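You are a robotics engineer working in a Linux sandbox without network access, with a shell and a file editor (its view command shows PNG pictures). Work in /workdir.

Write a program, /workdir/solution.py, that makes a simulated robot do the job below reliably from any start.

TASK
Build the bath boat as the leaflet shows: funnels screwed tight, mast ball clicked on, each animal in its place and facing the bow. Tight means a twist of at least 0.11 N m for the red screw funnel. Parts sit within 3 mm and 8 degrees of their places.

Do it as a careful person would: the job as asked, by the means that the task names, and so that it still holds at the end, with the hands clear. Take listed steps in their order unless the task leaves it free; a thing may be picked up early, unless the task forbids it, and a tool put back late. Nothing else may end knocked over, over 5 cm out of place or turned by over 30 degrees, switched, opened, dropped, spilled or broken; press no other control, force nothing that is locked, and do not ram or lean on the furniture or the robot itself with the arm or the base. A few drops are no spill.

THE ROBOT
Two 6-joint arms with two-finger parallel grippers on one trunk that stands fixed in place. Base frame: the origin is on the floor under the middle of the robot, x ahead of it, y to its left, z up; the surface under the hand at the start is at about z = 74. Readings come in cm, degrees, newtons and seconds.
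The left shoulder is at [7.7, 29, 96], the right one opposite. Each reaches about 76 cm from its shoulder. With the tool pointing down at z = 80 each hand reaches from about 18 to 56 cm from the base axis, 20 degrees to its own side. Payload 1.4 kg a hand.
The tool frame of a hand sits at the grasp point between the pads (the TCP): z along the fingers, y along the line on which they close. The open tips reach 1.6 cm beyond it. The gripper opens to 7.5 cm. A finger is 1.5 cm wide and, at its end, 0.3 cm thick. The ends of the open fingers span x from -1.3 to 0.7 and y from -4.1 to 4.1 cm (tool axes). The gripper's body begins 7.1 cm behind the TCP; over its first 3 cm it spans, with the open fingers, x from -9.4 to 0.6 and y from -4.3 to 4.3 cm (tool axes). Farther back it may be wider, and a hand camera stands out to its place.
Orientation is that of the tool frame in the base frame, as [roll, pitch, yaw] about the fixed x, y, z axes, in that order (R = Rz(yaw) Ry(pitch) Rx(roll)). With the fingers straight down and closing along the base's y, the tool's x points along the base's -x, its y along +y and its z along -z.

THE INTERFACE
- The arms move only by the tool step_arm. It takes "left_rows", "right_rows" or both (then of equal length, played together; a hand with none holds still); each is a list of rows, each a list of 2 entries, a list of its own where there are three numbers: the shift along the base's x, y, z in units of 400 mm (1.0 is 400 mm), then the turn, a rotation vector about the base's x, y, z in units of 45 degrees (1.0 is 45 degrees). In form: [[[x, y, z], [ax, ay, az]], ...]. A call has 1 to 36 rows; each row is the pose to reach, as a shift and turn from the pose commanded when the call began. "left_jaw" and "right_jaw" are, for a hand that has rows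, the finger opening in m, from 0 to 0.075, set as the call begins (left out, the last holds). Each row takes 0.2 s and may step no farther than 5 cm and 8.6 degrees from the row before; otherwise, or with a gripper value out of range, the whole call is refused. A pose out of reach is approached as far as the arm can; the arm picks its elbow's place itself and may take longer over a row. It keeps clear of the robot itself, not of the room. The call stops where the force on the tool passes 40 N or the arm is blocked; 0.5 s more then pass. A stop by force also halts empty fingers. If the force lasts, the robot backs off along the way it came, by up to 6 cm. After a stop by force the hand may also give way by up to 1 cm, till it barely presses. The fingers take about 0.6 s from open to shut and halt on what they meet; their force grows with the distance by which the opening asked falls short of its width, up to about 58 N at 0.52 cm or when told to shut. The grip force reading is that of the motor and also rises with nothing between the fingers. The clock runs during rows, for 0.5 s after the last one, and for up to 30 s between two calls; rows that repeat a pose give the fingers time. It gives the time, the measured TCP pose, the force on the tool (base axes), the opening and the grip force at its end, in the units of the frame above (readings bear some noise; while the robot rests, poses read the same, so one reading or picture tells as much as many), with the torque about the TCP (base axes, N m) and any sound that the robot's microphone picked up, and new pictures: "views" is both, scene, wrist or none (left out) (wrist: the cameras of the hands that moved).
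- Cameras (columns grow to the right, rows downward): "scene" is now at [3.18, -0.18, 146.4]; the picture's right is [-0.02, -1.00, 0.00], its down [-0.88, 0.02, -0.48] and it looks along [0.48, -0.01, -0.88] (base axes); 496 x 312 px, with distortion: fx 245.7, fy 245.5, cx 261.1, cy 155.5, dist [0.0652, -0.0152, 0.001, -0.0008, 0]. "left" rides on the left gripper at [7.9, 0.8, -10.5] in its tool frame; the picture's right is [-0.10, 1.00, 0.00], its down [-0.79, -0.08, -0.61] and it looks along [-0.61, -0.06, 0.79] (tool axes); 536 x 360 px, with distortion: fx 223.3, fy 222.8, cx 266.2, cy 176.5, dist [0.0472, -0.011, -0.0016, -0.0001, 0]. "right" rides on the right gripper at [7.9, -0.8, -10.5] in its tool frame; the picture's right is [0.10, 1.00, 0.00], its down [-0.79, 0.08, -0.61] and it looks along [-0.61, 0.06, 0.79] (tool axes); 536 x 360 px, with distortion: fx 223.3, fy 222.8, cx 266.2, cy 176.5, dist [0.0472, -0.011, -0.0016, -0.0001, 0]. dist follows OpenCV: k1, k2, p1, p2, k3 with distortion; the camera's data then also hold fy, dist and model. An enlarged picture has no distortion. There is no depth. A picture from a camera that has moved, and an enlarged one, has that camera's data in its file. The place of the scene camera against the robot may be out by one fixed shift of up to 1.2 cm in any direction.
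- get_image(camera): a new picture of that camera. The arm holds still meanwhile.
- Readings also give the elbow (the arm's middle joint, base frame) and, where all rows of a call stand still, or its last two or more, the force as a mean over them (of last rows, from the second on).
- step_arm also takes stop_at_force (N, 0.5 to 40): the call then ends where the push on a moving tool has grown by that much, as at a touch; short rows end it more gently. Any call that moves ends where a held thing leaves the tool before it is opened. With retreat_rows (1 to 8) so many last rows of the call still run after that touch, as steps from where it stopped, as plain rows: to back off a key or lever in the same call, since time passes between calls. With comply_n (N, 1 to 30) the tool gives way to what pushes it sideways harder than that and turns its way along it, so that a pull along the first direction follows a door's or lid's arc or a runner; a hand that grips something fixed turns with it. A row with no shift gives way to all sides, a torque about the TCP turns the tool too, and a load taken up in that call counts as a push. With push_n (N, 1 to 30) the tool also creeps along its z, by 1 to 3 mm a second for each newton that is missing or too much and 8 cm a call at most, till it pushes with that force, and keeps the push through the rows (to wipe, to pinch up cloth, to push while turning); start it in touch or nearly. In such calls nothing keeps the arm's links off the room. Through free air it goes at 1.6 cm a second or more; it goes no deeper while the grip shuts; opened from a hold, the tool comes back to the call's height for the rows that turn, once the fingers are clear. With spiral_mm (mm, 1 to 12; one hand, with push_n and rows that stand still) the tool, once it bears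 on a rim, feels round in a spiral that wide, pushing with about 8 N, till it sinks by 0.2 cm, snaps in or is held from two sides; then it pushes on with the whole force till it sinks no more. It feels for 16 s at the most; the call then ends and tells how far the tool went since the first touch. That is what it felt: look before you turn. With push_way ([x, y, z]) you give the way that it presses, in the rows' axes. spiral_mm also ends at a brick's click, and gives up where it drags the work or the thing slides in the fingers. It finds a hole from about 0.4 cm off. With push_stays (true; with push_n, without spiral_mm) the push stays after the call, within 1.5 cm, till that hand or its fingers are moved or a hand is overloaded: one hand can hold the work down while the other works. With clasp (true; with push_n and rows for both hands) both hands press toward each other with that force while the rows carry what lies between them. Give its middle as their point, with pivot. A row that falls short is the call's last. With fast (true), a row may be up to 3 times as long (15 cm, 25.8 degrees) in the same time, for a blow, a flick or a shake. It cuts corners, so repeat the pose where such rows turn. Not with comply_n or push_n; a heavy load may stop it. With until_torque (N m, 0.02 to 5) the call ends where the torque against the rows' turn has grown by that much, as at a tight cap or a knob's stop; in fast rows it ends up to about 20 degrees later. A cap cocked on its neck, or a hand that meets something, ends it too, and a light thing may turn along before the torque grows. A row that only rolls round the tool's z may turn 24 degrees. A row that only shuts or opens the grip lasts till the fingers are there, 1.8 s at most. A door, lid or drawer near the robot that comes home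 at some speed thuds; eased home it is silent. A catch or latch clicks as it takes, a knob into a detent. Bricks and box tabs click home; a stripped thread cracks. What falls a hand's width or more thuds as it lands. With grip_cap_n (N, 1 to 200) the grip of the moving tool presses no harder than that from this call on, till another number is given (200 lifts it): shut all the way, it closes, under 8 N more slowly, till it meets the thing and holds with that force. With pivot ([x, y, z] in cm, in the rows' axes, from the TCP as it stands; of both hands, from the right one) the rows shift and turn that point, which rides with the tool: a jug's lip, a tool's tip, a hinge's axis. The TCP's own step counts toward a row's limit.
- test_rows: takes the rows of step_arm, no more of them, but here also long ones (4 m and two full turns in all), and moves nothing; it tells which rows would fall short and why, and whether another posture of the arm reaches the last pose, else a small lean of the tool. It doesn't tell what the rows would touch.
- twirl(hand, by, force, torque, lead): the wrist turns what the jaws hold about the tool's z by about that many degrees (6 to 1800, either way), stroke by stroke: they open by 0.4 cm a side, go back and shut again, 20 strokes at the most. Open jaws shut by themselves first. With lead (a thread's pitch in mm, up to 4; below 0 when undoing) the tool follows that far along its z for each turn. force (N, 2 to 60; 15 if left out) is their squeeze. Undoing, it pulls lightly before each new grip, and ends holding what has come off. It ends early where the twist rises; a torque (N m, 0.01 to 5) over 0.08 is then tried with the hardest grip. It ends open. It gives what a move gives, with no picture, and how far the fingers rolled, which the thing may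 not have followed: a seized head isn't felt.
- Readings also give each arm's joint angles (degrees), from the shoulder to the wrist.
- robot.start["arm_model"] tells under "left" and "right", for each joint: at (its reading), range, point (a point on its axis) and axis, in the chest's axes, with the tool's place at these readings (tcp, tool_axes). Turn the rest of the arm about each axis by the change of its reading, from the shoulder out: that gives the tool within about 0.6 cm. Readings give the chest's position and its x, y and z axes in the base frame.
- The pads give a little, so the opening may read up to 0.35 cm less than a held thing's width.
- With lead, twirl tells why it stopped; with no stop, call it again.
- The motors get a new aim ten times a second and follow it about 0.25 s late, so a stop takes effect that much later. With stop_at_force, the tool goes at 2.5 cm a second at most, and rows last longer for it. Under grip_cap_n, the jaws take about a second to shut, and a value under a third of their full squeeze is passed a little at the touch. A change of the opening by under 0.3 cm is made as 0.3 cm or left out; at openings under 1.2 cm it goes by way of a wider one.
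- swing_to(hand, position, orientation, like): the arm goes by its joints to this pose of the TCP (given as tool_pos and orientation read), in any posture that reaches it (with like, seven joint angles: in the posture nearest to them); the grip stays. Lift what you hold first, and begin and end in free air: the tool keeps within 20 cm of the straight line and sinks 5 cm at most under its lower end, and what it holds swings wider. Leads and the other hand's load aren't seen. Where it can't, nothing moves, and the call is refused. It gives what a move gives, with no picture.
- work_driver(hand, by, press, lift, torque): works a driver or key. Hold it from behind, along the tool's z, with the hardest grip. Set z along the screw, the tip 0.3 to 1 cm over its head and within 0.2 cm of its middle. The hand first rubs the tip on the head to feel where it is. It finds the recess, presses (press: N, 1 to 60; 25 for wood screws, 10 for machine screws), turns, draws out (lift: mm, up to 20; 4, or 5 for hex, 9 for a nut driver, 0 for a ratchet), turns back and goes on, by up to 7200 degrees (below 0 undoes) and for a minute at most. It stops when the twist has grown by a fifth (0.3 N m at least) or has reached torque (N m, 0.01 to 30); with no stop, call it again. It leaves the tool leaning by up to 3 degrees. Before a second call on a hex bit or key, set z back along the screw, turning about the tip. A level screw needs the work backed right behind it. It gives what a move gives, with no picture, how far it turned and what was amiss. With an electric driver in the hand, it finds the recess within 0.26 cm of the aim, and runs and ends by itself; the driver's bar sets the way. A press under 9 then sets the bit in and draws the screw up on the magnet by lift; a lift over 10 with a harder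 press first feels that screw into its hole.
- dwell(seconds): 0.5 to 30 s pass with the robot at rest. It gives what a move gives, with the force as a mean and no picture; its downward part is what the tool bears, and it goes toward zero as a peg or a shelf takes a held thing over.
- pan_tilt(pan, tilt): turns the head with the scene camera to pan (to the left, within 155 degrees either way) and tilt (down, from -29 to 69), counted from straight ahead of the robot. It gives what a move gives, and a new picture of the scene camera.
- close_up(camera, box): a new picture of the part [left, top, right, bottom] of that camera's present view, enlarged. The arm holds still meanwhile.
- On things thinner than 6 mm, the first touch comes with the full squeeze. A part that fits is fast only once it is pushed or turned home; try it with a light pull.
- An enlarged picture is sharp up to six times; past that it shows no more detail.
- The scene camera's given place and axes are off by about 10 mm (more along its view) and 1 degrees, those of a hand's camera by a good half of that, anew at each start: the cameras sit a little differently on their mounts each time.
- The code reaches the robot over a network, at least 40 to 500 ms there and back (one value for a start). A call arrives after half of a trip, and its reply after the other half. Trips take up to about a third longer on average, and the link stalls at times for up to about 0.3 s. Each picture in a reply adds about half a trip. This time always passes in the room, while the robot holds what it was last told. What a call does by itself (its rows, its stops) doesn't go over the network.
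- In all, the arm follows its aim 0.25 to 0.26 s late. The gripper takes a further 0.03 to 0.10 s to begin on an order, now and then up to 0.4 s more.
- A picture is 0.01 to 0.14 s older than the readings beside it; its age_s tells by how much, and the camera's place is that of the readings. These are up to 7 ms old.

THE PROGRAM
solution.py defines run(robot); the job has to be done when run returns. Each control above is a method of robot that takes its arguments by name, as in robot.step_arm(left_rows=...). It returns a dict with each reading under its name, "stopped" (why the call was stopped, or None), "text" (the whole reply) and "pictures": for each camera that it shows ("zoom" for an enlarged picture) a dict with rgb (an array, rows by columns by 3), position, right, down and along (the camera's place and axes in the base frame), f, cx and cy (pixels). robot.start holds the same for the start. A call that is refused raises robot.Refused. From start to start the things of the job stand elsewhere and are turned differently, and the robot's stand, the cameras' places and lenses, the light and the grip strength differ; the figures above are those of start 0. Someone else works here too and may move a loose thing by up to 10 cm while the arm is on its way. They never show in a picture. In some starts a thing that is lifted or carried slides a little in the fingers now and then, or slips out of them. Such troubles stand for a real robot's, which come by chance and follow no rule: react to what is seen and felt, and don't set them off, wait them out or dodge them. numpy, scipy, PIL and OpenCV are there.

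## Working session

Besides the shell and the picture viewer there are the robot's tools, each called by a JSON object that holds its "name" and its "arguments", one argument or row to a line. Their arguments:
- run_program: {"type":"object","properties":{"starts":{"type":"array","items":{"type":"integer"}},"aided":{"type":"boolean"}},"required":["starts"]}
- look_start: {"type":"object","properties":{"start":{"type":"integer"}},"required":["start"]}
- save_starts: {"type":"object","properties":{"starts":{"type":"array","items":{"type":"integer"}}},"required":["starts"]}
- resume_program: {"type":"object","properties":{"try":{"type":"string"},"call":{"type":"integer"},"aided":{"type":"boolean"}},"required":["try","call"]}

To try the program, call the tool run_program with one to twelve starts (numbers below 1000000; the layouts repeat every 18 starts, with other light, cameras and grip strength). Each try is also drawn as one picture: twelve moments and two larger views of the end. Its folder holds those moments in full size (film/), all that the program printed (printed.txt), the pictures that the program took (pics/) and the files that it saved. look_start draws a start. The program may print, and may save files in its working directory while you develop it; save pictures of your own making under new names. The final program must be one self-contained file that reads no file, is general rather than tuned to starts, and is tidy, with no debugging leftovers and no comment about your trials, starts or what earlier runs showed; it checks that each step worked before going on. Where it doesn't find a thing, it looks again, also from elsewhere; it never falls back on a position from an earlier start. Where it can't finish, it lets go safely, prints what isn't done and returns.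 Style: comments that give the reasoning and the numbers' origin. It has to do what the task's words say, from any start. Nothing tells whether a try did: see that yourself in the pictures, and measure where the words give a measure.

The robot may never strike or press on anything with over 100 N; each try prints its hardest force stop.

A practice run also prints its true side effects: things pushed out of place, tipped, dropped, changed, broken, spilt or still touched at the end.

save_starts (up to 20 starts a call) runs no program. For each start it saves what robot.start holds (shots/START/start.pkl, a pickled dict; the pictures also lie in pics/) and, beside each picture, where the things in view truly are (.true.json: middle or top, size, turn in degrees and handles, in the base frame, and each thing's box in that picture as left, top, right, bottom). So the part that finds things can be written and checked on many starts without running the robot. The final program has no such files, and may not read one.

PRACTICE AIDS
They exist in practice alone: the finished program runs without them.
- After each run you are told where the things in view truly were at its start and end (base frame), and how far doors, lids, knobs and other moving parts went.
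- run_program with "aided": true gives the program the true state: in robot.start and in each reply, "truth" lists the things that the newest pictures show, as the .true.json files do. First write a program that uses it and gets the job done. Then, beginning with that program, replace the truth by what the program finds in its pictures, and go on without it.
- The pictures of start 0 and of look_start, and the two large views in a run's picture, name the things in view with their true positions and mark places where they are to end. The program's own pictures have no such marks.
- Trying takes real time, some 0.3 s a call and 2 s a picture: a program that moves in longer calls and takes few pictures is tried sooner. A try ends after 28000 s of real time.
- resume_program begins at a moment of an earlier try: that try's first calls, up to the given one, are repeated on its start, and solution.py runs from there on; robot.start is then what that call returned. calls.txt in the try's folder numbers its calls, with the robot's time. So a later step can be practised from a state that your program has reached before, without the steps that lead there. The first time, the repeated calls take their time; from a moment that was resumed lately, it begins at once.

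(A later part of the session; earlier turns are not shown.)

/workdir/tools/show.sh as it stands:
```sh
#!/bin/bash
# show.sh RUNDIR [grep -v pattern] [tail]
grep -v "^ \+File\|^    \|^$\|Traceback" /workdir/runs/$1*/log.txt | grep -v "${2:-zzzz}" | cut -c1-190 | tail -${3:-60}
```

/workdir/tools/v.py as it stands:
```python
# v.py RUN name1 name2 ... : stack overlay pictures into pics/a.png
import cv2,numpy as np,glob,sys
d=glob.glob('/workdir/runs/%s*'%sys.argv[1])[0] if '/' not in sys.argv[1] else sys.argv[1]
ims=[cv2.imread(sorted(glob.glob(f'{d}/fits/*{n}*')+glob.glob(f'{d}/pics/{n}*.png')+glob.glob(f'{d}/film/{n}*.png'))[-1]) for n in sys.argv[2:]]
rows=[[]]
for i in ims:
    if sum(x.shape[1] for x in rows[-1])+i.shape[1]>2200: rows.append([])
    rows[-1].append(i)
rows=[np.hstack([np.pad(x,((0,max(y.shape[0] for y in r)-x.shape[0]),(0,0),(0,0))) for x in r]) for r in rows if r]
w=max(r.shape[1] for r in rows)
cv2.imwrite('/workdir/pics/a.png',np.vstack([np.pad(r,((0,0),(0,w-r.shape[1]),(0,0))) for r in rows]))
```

View /workdir/pics/a.png

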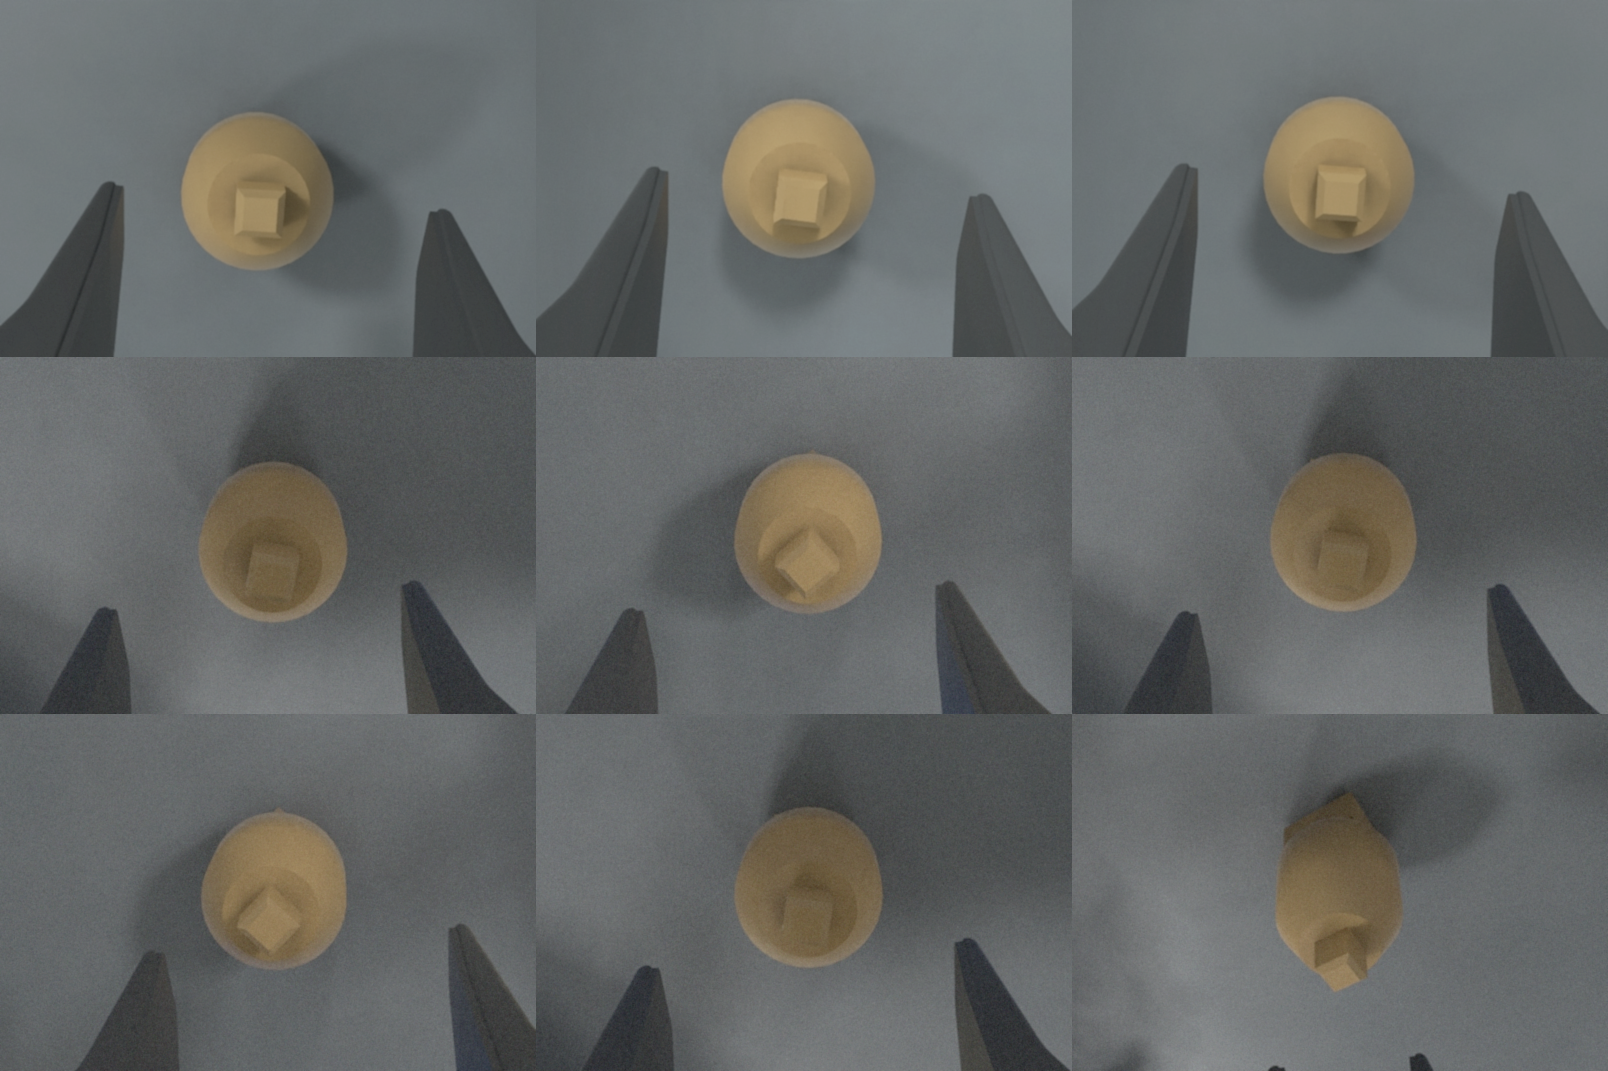

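```bash
cd /workdir && tools/show.sh 026_start24 "attempt\|load \|locate\|mount\|CHECK\|observer" 500 | awk '($1>=100 && $1<=300) || $1>=740' | sed 's/drift.*//' | cut -c1-140
```

```text
 101  139 refind deck 0.84 [0.01 0.09 0.  ] [-0. -0. -0.] 0.01
 105  146 grip deck right 0.06 tilt 0.01 miss [ 0.04 -0.02  0.01] width 0.45 0.43 [ 53.  47.  73.  60.  -2. -42.]
 113  166 refind hull 0.82 [ 0.12 -0.08  0.  ] [ 0.  -0.   0.1] 0.01
 113  166 TROUBLE the hull is out of reach
 120  180 refind hull 0.79 [-0.06  0.07  0.  ] [-0.   0.   0.3] 0.00
 124  189 grip hull left 4.43 tilt 62.00 miss [-0.18  0.06 -0.01] width 1.00 0.90 [-27.  70.  36.  13.  12.   6.]
 127  191 stopover hull [48.18  0.   74.  ] y0.0 l0.0 inf 2.27
 137  209 confirm hull [ 0.23 -0.13  0.  ] 0.01 -0.11 0.84
 141  217 refind hull 0.67 [-0.01 -0.02 -0.  ] [ 0.   0.  -0.3] 0.01
 145  226 grip hull left 0.18 tilt 0.01 miss [ 0.   -0.   -0.03] width 1.00 0.90 [-33.  58.  39.  84.   1. -77.]
 158  244 confirm hull [-0.48 -0.19  0.  ] 0.02 -0.11 0.94
 171  265 confirm deck [0.06 0.08 0.  ] 0.02 0.09 0.84
 171  265 ===== 2 wheel
 178  280 refind wheel 0.84 [-0.04  0.09  0.  ] [ 0.  -0.  -0.6] 0.00
 182  288 grip wheel left 3.47 tilt 0.00 miss [-0.1  -0.03 -0.04] width 5.00 4.91 [-13.  30. 100.  51.   1. -25.]
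 194  305 measure wheel [-0.   -0.1   2.61] 0.21 0.21 ['0.88', '0.81'] 
 199  308 measure wheel [-0.02  0.1   2.42] 0.34 -0.05 ['0.87', '0.82'] 
 200  311 try wheel 0 [0.06 0.06 1.14] 0.07 -0.05 entry 1.72 aside [0. 0.] [0. 0.]
 204  311 measure wheel [0.03 0.05 1.17] 0.18 -0.04 ['0.83', '0.79'] 
 205  313 down wheel [0.05 0.08 0.92] 0.17 -0.05
 211  316 confirm wheel [-0.07  0.07  0.09] 0.00 0.08 0.87
 212  322 ===== 3 ballast
 217  328 refind ballast 0.96 [ 0.14 -0.02 -0.  ] [ 0.   0.  -0.9] 0.01
 221  336 grip ballast left 4.08 tilt 0.01 miss [-0.02 -0.05  0.11] width 2.20 2.18 [-21.  53.  65.  64.   1.  43.]
 224  338 stopover ballast [40.68 21.   74.  ] y165.0 l0.0 inf 4.02
 240  361 confirm ballast [ 0.06 -0.15  0.  ] 0.01 0.56 0.99
 245  374 refind ballast 0.98 [ 0.01 -0.18 -0.  ] [ 0.   0.  -0.4] 0.01
 249  382 grip ballast left 4.02 tilt 0.01 miss [ 0.03  0.02 -0.  ] width 2.20 2.18 [-14.  44.  82.  55.   1.   1.]
 252  384 stopover ballast [38.18 21.   74.  ] y165.0 l0.0 inf 4.02
 268  406 confirm ballast [ 0.1  -0.09  0.  ] 0.00 0.19 0.96
 273  420 refind ballast 0.98 [ 0.18 -0.1   0.  ] [ 0.  -0.  -0.1] 0.00
 277  428 grip ballast left 4.02 tilt 0.00 miss [0.   0.06 0.02] width 2.20 2.18 [-15.  41.  89.  52.   1.   0.]
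 289  447 measure ballast [-0.18 -0.14  1.  ] 1.41 0.15 ['0.95', '0.71'] 
 294  450 measure ballast [ 0.02 -0.15  1.5 ] 0.96 -0.41 ['0.69', '0.82'] 
 295  453 try ballast 0 [0.17 0.02 0.71] 0.54 -0.01 entry 0.80 aside [0. 0.] [0. 0.]
 299  453 measure ballast [0.16 0.02 0.74] 0.48 -0.02 ['0.72', '0.74'] 
 300  456 try ballast 1 [ 0.14 -0.08  0.71] 0.42 -0.02 entry 0.80 aside [-0.05 -0.01] [-0.  0.]
 754 1088 confirm lion body [ 0.01 -0.03  0.  ] 0.00 -0.44 0.82
 761 1111 refind lion body 0.92 [ 0.05 -0.07  0.  ] [-0.   0.   0.2] 0.00
 765 1119 grip lion body left 5.56 tilt 12.00 miss [-0.19 -0.15 -0.5 ] width 2.80 2.69 [-41.  67.  36.  73. -11. 110.]
 777 1138 measure lion body [-0.19 -0.21  1.56] 0.64 0.11 ['0.63', '0.76', '0.71'] 
 782 1142 measure lion body [-0.09  0.08  1.57] 0.10 0.33 ['0.65', '0.78', '0.60'] 
 783 1145 try lion body 0 [0.05 0.07 0.86] 0.02 0.02 entry 1.00 aside [0. 0.] [0. 0.]
 787 1145 measure lion body [0.09 0.05 0.8 ] 0.55 0.64 ['0.62', '0.70', '0.60'] 
 788 1148 try lion body 1 [ 0.06 -0.02  0.81] 0.15 0.01 entry 1.00 aside [-0.03 -0.02] [-0.  0.]
 792 1148 measure lion body [0.03 0.04 0.78] 0.20 1.15 ['0.66', '0.67', '0.65'] 
 793 1152 try lion body 2 [0.01 0.01 0.78] 0.31 -0.01 entry 1.00 aside [-0.03 -0.03] [ 0. -0.]
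 797 1152 measure lion body [0.06 0.05 0.79] 0.53 0.44 ['0.70', '0.69', '0.73'] 
 798 1155 try lion body 3 [0.06 0.01 0.81] 0.19 -0.27 entry 1.00 aside [-0.05 -0.04] [0.02 0.02]
 802 1155 measure lion body [0.07 0.04 0.81] 0.08 -0.33 ['0.67', '0.67', '0.69'] 
 803 1159 try lion body 4 [-0.01 -0.04  0.53] 0.22 0.04 entry 1.00 aside [-0.07 -0.05] [-0.04 -0.01]
 807 1159 measure lion body [-0.01  0.    0.51] 0.17 -0.04 ['0.61', '0.65', '0.68'] 
 808 1163 down lion body [-0.06  0.08 -0.12] 0.09 0.05
 814 1166 confirm lion body [-0.02 -0.03 -0.  ] 0.37 -0.77 0.50
 815 1174 ===== 16 fox body
 823 1194 refind fox body 0.73 [ 0.26  0.01  0.   -0.   -0.   -1.58] 0.01
 827 1200 refind fox body 0.78 [ 0.01  0.01 -0.  ] [-0.  -0.  -1.2] 0.01
 831 1209 grip fox body right 4.36 tilt 58.00 miss [ 0.24 -0.01  0.12] width 2.80 2.65 [ 3. 77. 32. 13.  6.  1.]
 834 1210 stopover fox body [ 45.68 -27.96  75.39] y-0.0 l90.0 inf 5.42
 844 1230 confirm fox body [-0.04 -0.16 -0.03] 0.35 -0.00 0.88
 848 1237 refind fox body 0.71 [-0.   -0.08  0.09] [ 2.3  0.2 -0.2] 92.27
 852 1245 grip fox body right 2.88 tilt 42.27 miss [ 0.21  0.33 -0.48] width 2.80 2.65 [-21.  62.  67.  69. -40.  59.]
 855 1247 stopover fox body [ 43.18 -33.    74.  ] y0.0 l0.0 inf 4.03
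 865 1264 confirm fox body [0.72 0.   0.  ] 0.01 -0.77 0.70
 869 1272 refind fox body 0.82 [-0.68  0.09  0.  ] [ -0.    0.  -25.6] 0.01
 873 1278 refind fox body 0.77 [ 0.    0.08  0.   -0.   -0.   -0.78] 0.01
 877 1284 refind fox body 0.75 [-0.01 -0.06 -0.  ] [-0.   0.  11.9] 0.01
 881 1293 grip fox body right 2.67 tilt 12.01 miss [0.12 0.04 0.19] width 2.80 2.65 [ -1.  55.  60.  76.   2. -19.]
 884 1295 stopover fox body [ 40.68 -39.    74.  ] y75.0 l0.0 inf 2.76
 894 1308 confirm fox body [0.08 0.07 0.  ] 0.01 -1.19 0.88
 898 1314 refind fox body 0.75 [-0.08  0.   -0.   -0.    0.   -0.85] 0.01
 902 1320 refind fox body 0.84 [-0.02 -0.11  0.    0.    0.   -0.75] 0.01
 906 1327 refind fox body 0.74 [0.01 0.12 0.  ] [ -0.   -0.  -21.9] 0.01
 910 1335 grip fox body right 2.68 tilt 12.01 miss [ 0.14 -0.12  0.15] width 2.80 2.65 [-21.  49.  72.  68.  -7.  30.]
 913 1337 stopover fox body [ 43.18 -36.    74.  ] y15.0 l0.0 inf 2.75
 923 1351 confirm fox body [0.08 0.03 0.  ] 0.01 1.81 0.85
 927 1357 refind fox body 0.83 [-0.08 -0.05  0.  ] [0.  0.  2.2] 0.01
 931 1365 grip fox body right 2.67 tilt 12.00 miss [-0.03 -0.07 -0.02] width 2.80 2.65 [ -7.  57.  57.  77.   1. -14.]
 944 1386 measure fox body [-0.05  0.29  1.88] 1.24 -0.08 ['0.66', '0.80', '0.85'] 
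 949 1389 measure fox body [-0.01 -0.06  1.63] 0.49 0.07 ['0.60', '0.83', '0.84'] 
 950 1393 try fox body 0 [-0.05  0.03  0.53] 0.17 0.13 entry 1.00 aside [0. 0.] [0. 0.]
 954 1393 measure fox body [-0.04  0.02  0.51] 0.11 0.36 ['0.62', '0.79', '0.85'] 
 955 1395 down fox body [-0.05  0.04 -0.04] 0.16 0.16
 961 1399 confirm fox body [-0.03 -0.13 -0.05] 2.22 1.15 0.59
 963 1408 ===== 17 giraffe head
 968 1416 refind giraffe head 0.78 [-0.02 -0.02  0.  ] [ 0.  0. -1.] 0.00
 972 1424 grip giraffe head right 0.79 tilt 10.00 miss [-0.05  0.    0.04] width 2.80 2.69 [  0.  27. 112.  36.   7.  58.]
 985 1447 measure giraffe head [0.01 0.11 1.71] 1.08 -0.24 ['0.79', '0.82', '0.81', '0.50'] 
 990 1450 measure giraffe head [-0.01 -0.03  1.54] 0.38 0.64 ['0.79', '0.85', '0.81', '0.62'] 
 991 1454 try giraffe head 0 [-0.02  0.04  0.32] 0.14 -0.11 entry 0.90 aside [0. 0.] [0. 0.]
 995 1454 measure giraffe head [0.06 0.07 0.32] 0.82 -1.21 ['0.80', '0.89', '0.82', '0.55'] 
 996 1456 down giraffe head [-0.03  0.04  0.05] 0.35 -0.06
1002 1460 confirm giraffe head [ 0.06  0.08 -0.02] 0.20 0.34 0.78
1004 1469 ===== 18 lion head
1009 1482 refind lion head 0.52 [ 0.2  -0.32  0.  ] [ 0.   0.  -1.5] 0.00
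1013 1492 grip lion head right 0.60 tilt 20.00 miss [ 0.13 -0.08  0.05] width 3.45 3.24 [-20.  65.  41.  56.   9.  25.]
1016 1494 stopover lion head [ 33.18 -36.    74.  ] y45.0 l0.0 inf 3.86
1026 1513 confirm lion head [ 0.2  -0.12  0.  ] 0.00 -0.71 0.64
1030 1523 refind lion head 0.71 [-0.4 -0.1  0. ] [0.  0.  0.4] 0.00
1034 1531 grip lion head right 3.37 tilt 13.44 miss [-0.02  0.01  0.03] width 3.45 3.35 [-19.  30. 107.  55.   3.  98.]
1047 1554 measure lion head [-0.01  0.01  1.84] 2.53 -1.38 ['0.62', '0.67', '0.80', '0.71'] 
1052 1560 measure lion head [-0.05 -0.01  1.68] 0.25 -0.49 ['0.64', '0.72', '0.79', '0.77'] 
1053 1565 try lion head 0 [ 0.   -0.01  0.35] 0.18 -0.01 entry 0.90 aside [0. 0.] [0. 0.]
1057 1565 measure lion head [ 0.03 -0.01  0.35] 0.58 1.29 ['0.62', '0.72', '0.79', '0.74'] 
1058 1570 down lion head [-0.04  0.11 -0.03] 0.31 0.03
1064 1574 confirm lion head [-0.02  0.01 -0.02] 0.92 0.06 0.64
1065 1580 ===== 19 fox head
1070 1594 refind fox head 0.79 [ 0.16 -0.05  0.  ] [-0.   0.  -0.5] 0.01
1074 1602 grip fox head right 2.78 tilt 45.00 miss [-0.2   0.1  -0.11] width 2.80 2.69 [12. 72. 36. 38. 30. 34.]
1077 1604 stopover fox head [ 43.18 -33.    74.  ] y-60.0 l0.0 inf 3.95
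1087 1622 confirm fox head [0.38 0.58 0.  ] 0.01 0.89 0.62
1091 1631 refind fox head 0.85 [-0.4   0.04 -0.  ] [-0.  -0.  -1.3] 0.01
1095 1640 grip fox head right 2.84 tilt 9.99 miss [ 0.01 -0.02 -0.04] width 2.80 2.69 [ -3.  39.  91.  50. -11. -95.]
1108 1660 measure fox head [0.24 0.22 1.67] 2.61 0.61 ['0.80', '0.61', '0.84', '0.68'] 
1113 1664 measure fox head [-0.12 -0.05  1.65] 0.63 0.24 ['0.30', '0.00', '0.84', '0.89'] 
1114 1668 try fox head 0 [-0.1  -0.03  0.34] 0.13 0.20 entry 0.90 aside [0. 0.] [0. 0.]
1118 1668 TROUBLE the fox head isn't in the fingers
1128 1697 survey []  MISSING ['fox head']
1129 1697 survey [('fox head', array([ 43.6, -33. ]))]  MISSING []
1135 1708 refind fox head 0.86 [ 0.03 -0.01  0.  ] [-0.  -0.   0.5] 0.00
1139 1717 grip fox head right 2.86 tilt 10.00 miss [-0.02  0.08  0.02] width 2.80 2.69 [ -3.  39.  91.  51. -11. -96.]
1152 1737 measure fox head [-0.01  0.01  1.89] 0.31 1.30 ['0.58', '0.80', '0.80', '0.72'] 
1157 1742 measure fox head [-0.14  0.06  1.71] 0.30 0.76 ['0.62', '0.80', '0.73', '0.67'] 
1162 1746 measure fox head [-0.56  0.13  1.83] 20.80 6.07 ['0.50', '0.84', '0.76', '0.74'] 
1162 1746 TROUBLE the fox head has shifted too far in the fingers
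1164 1752 stopover fox head [ 38.18 -36.    74.  ] y-165.0 l0.0 inf 2.47
1176 1777 confirm fox head [ 0.11 -0.    0.  ] 0.00 -1.34 0.90
1180 1782 refind fox head 0.86 [-0.06 -0.    0.  ] [-0. -0. -0.] 0.00
1184 1791 grip fox head right 2.40 tilt 10.00 miss [ 0.14 -0.    0.06] width 2.80 2.69 [-11.  30. 106.  34.  -0.   2.]
1197 1812 measure fox head [0.05 0.08 1.79] 0.50 2.72 ['0.60', '0.79', '0.86', '0.79'] 
1202 1816 measure fox head [-0.37  0.19  1.71] 7.12 0.75 ['0.35', '0.69', '0.81', '0.81'] 
1207 1820 measure fox head [0.03 0.01 1.61] 4.75 -0.98 ['1.00', '0.93', '0.83', '0.74'] 
1212 1824 measure fox head [-0.14  0.07  1.19] 2.71 1.01 ['0.23', '0.93', '0.80', '0.79'] 
1214 1830 try fox head 0 [-0.05  0.08  0.53] 0.28 -0.18 entry 0.90 aside [0. 0.] [0. 0.]
1218 1830 TROUBLE the fox head isn't in the fingers
1228 1856 survey []  MISSING ['fox head']
1229 1856 survey [('fox head', array([ 38., -36.]))]  MISSING []
1235 1863 refind fox head 0.81 [ 0.1  -0.15  0.  ] [-0.   0.  -0.7] 0.00
1239 1871 grip fox head right 2.58 tilt 10.00 miss [-0.08  0.09 -0.06] width 2.80 2.69 [-11.  30. 106.  34.  -0.   2.]
1252 1892 measure fox head [-0.03  0.08  1.77] 0.24 0.15 ['0.45', '0.71', '0.77', '0.69'] 
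1257 1896 TROUBLE the fox head isn't in the fingers
1267 1922 survey []  MISSING ['fox head']
1268 1922 survey [('fox head', array([ 38., -36.]))]  MISSING []
1274 1929 refind fox head 0.84 [ 0.05 -0.1   0.  ] [-0.   0.  -0.5] 0.00
1278 1937 grip fox head right 2.49 tilt 10.00 miss [-0.02 -0.02 -0.06] width 2.80 2.69 [-11.  30. 106.  34.  -0.   2.]
1290 1956 measure fox head [-0.04  0.13  1.92] 0.83 0.83 ['0.55', '0.44', '0.76', '0.61'] 
1295 1960 measure fox head [-0.01  0.21  1.63] 2.38 -5.02 ['0.52', '0.72', '0.75', '0.68'] 
1300 1964 measure fox head [ 0.05 -0.24  1.67] 3.89 5.74 ['0.55', '0.69', '0.77', '0.61'] 
1305 1969 measure fox head [-0.02 -0.03  1.63] 0.53 -0.50 ['0.38', '0.36', '0.75', '0.69'] 
1306 1973 try fox head 0 [-0.06  0.08  0.92] 0.52 -0.03 entry 0.90 aside [0. 0.] [0. 0.]
1310 1973 measure fox head [0.02 0.01 1.01] 2.80 -0.38 ['0.56', '0.00', '0.71', '0.59'] 
1311 1978 try fox head 1 [ 0.04 -0.06  0.28] 0.27 0.11 entry 0.90 aside [-0. -0.] [-0.  0.]
1315 1978 TROUBLE the fox head isn't in the fingers
1324 2001 survey []  MISSING ['fox head']
1325 2001 survey [('fox head', array([ 38.1, -36.1]))]  MISSING []
1331 2009 refind fox head 0.84 [ 0.05 -0.11  0.  ] [-0.   0.  -0.5] 0.00
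1335 2017 grip fox head right 2.37 tilt 10.00 miss [-0.03  0.05  0.01] width 2.80 2.69 [-11.  30. 106.  34.  -1.   1.]
1347 2036 measure fox head [-0.21  0.13  1.92] 0.60 0.51 ['0.56', '0.75', '0.73', '0.60'] 
1352 2040 measure fox head [-0.07  0.08  1.69] 0.62 -0.26 ['0.62', '0.77', '0.71', '0.57'] 
1353 2044 try fox head 0 [-0.02 -0.06  0.3 ] 0.20 -0.11 entry 0.90 aside [0. 0.] [0. 0.]
1357 2044 measure fox head [ 0.01 -0.03  0.28] 0.88 0.25 ['0.72', '0.82', '0.68', '0.37'] 
1358 2046 down fox head [-0.07  0.03  0.05] 0.36 0.03
1364 2050 confirm fox head [ 0.01 -0.01  0.02] 1.11 0.88 0.73
1365 2058 end, real 1923 s
```

```bash
cd /workdir && python tools/v.py runs/026_start24 1108_measure 1113_measure 1162_measure 1352_measure 0299_measure && python -c "
import cv2; a=cv2.imread('/workdir/pics/a.png'); cv2.imwrite('/workdir/pics/a.png',cv2.resize(a,None,fx=.75,fy=.75,interpolation=cv2.INTER_AREA))"; sed -n '1,/^def wheel_shape/p' src/25_shapes.py
```

```text
# --------------------------------------------------------------------------
# The parts' shapes (cm), measured in close-up pictures. Each stands on z = 0;
# on the boat x points to the bow and y to port.
# --------------------------------------------------------------------------

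POSTS = (-10.2, -4.8)                                   # x of the hull's two posts
SOCKETS = {'fox': (0.1, 2.8), 'lion': (0.1, -2.8), 'giraffe': (9.7, 0.0)}
FUR = {'fox': 'orange', 'lion': 'tan', 'giraffe': 'yellow'}   # also the colour of its socket
MAST_X = 4.8
DECK_TOP, SOCKET_DEPTH, PEG = 1.40, 1.0, 0.90            # PEG: height of a body's square neck peg
FORWARD = about('y', 90)      # takes a shape's axis to x
SIDEWAYS = about('x', 90)     # takes a shape's y to z


def boat_outline(port_side):
    half = np.array(port_side, float)
    return np.vstack([half * (1, -1), half[-2::-1]])


GUNWALE = boat_outline([(-14, 6), (2.93, 6), (7.49, 5.19), (11.28, 3.20), (14, 0)])


def hull_shape():
    keel = boat_outline([(-14, 5.04), (1.79, 5.04), (5.80, 4.07), (8.67, 2.33), (11.05, 0)])
    wall = boat_outline([(1, -1), (-0.1, -1), (-0.3, -1), (-0.7, -0.8), (-1.4, 0)]) * 0.45
    s = Shape().loft([level(keel, 0), level(GUNWALE, 4.5), level(GUNWALE + wall, 4.5), level(keel + wall, 0.45)],
                     'blue')
    s.sharp[3 * len(keel):4 * len(keel)] = False
    for x in POSTS:
        s.lathe([(0.49, 0.2), (0.49, 11.97), (0.29, 12.30)], 'blue', pose((x, 0, 0)), 24)
    for y in (2.7, -3.9):
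        for side, end in ((-1, -18.5), (1, -14)):
            cheek = [(end, 2.78), (-16.8 + side * 0.45, 2.78), (-16.8 + side * 0.45, 4.08),
                     (-16.8 + side * 0.73, 4.5), (end, 4.5)]
            s.prism(np.array(cheek[::-side]), y, y + 1.2, 'blue', pose(R=SIDEWAYS))
        s.prism(rectangle(4.5, 1.13, -16.25, 2.215), y, y + 1.2, 'blue', pose(R=SIDEWAYS))
    middle, long, wide, rib, stub, top = 1.50, 5.20, 2.40, 0.30, 1.38, 1.25   # the ballast's cradle
    for sx in (1, -1):
        s.prism(rectangle(rib, wide + 2 * rib, middle + sx * (long + rib) / 2), 0.4, top, 'blue')
        for sy in (1, -1):
            s.prism(rectangle(stub, rib, middle + sx * (long - stub) / 2, sy * (wide + rib) / 2), 0.4, top, 'blue')
    return s


def deck_shape():
    top = DECK_TOP
    s = Shape().prism(GUNWALE, 0, top, 'cream').mark(circle(1.46, MAST_X), top, 'shade', 'cream')
    for side in (1, -1):
        s.prism(rectangle(15.95, 0.46, -5.50, side * 5.61), top, 2.8, 'white')
    for x in POSTS:
        s.mark(circle(0.57, x), top, 'shade', 'cream')
    frame, socket = 3.07, 1.90
    for animal, place in SOCKETS.items():
        s.mark(rectangle(frame, frame, *place), top + 0.01, FUR[animal], 'cream', filled=True)
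        s.mark(rectangle(socket, socket, *place), top + 0.02, 'shade', FUR[animal], filled=True)
    return s


def cabin_shape():
    long, wide = 8.77, 5.17
    s = Shape().prism(rectangle(long, wide, radius=0.54), 0, 4, 'white')
    for x in (-2.7, 2.7):
        s.mark(circle(0.57, x), 4, 'shade', 'white')
    for yaw in (0, 90, 180, 270):
        T = upright(0, 0, 2.33, yaw) @ pose(R=FORWARD)
        wall = (wide if yaw % 180 else long) / 2
        for y in np.array([-1, 0, 1] if yaw % 180 else [0]) * 2.60:
            s.mark(circle(0.86, 0, y, 24), wall + 0.04, 'yellow', 'white', T)
            s.mark(circle(0.58, 0, y, 24), wall + 0.08, 'navy', 'yellow', T)
    return s


def roof_shape():
    s = Shape().prism(rectangle(9.6, 5.8, radius=0.86), 0, 1, 'green')
    for x in (-2.7, 2.7):
        s.mark(circle(0.57, x), 1, 'green', 'green')
    return s


def ballast_shape():
    long, wide, high, bevel = 4.97, 2.17, 1.60, 0.10
    side, lid = rectangle(long, wide, radius=0.18), rectangle(long - 2 * bevel, wide - 2 * bevel, radius=0.1)
    return Shape().loft([level(lid, 0), level(side, bevel), level(side, high - bevel), level(lid, high)], 'steel')


def wheel_shape():
```

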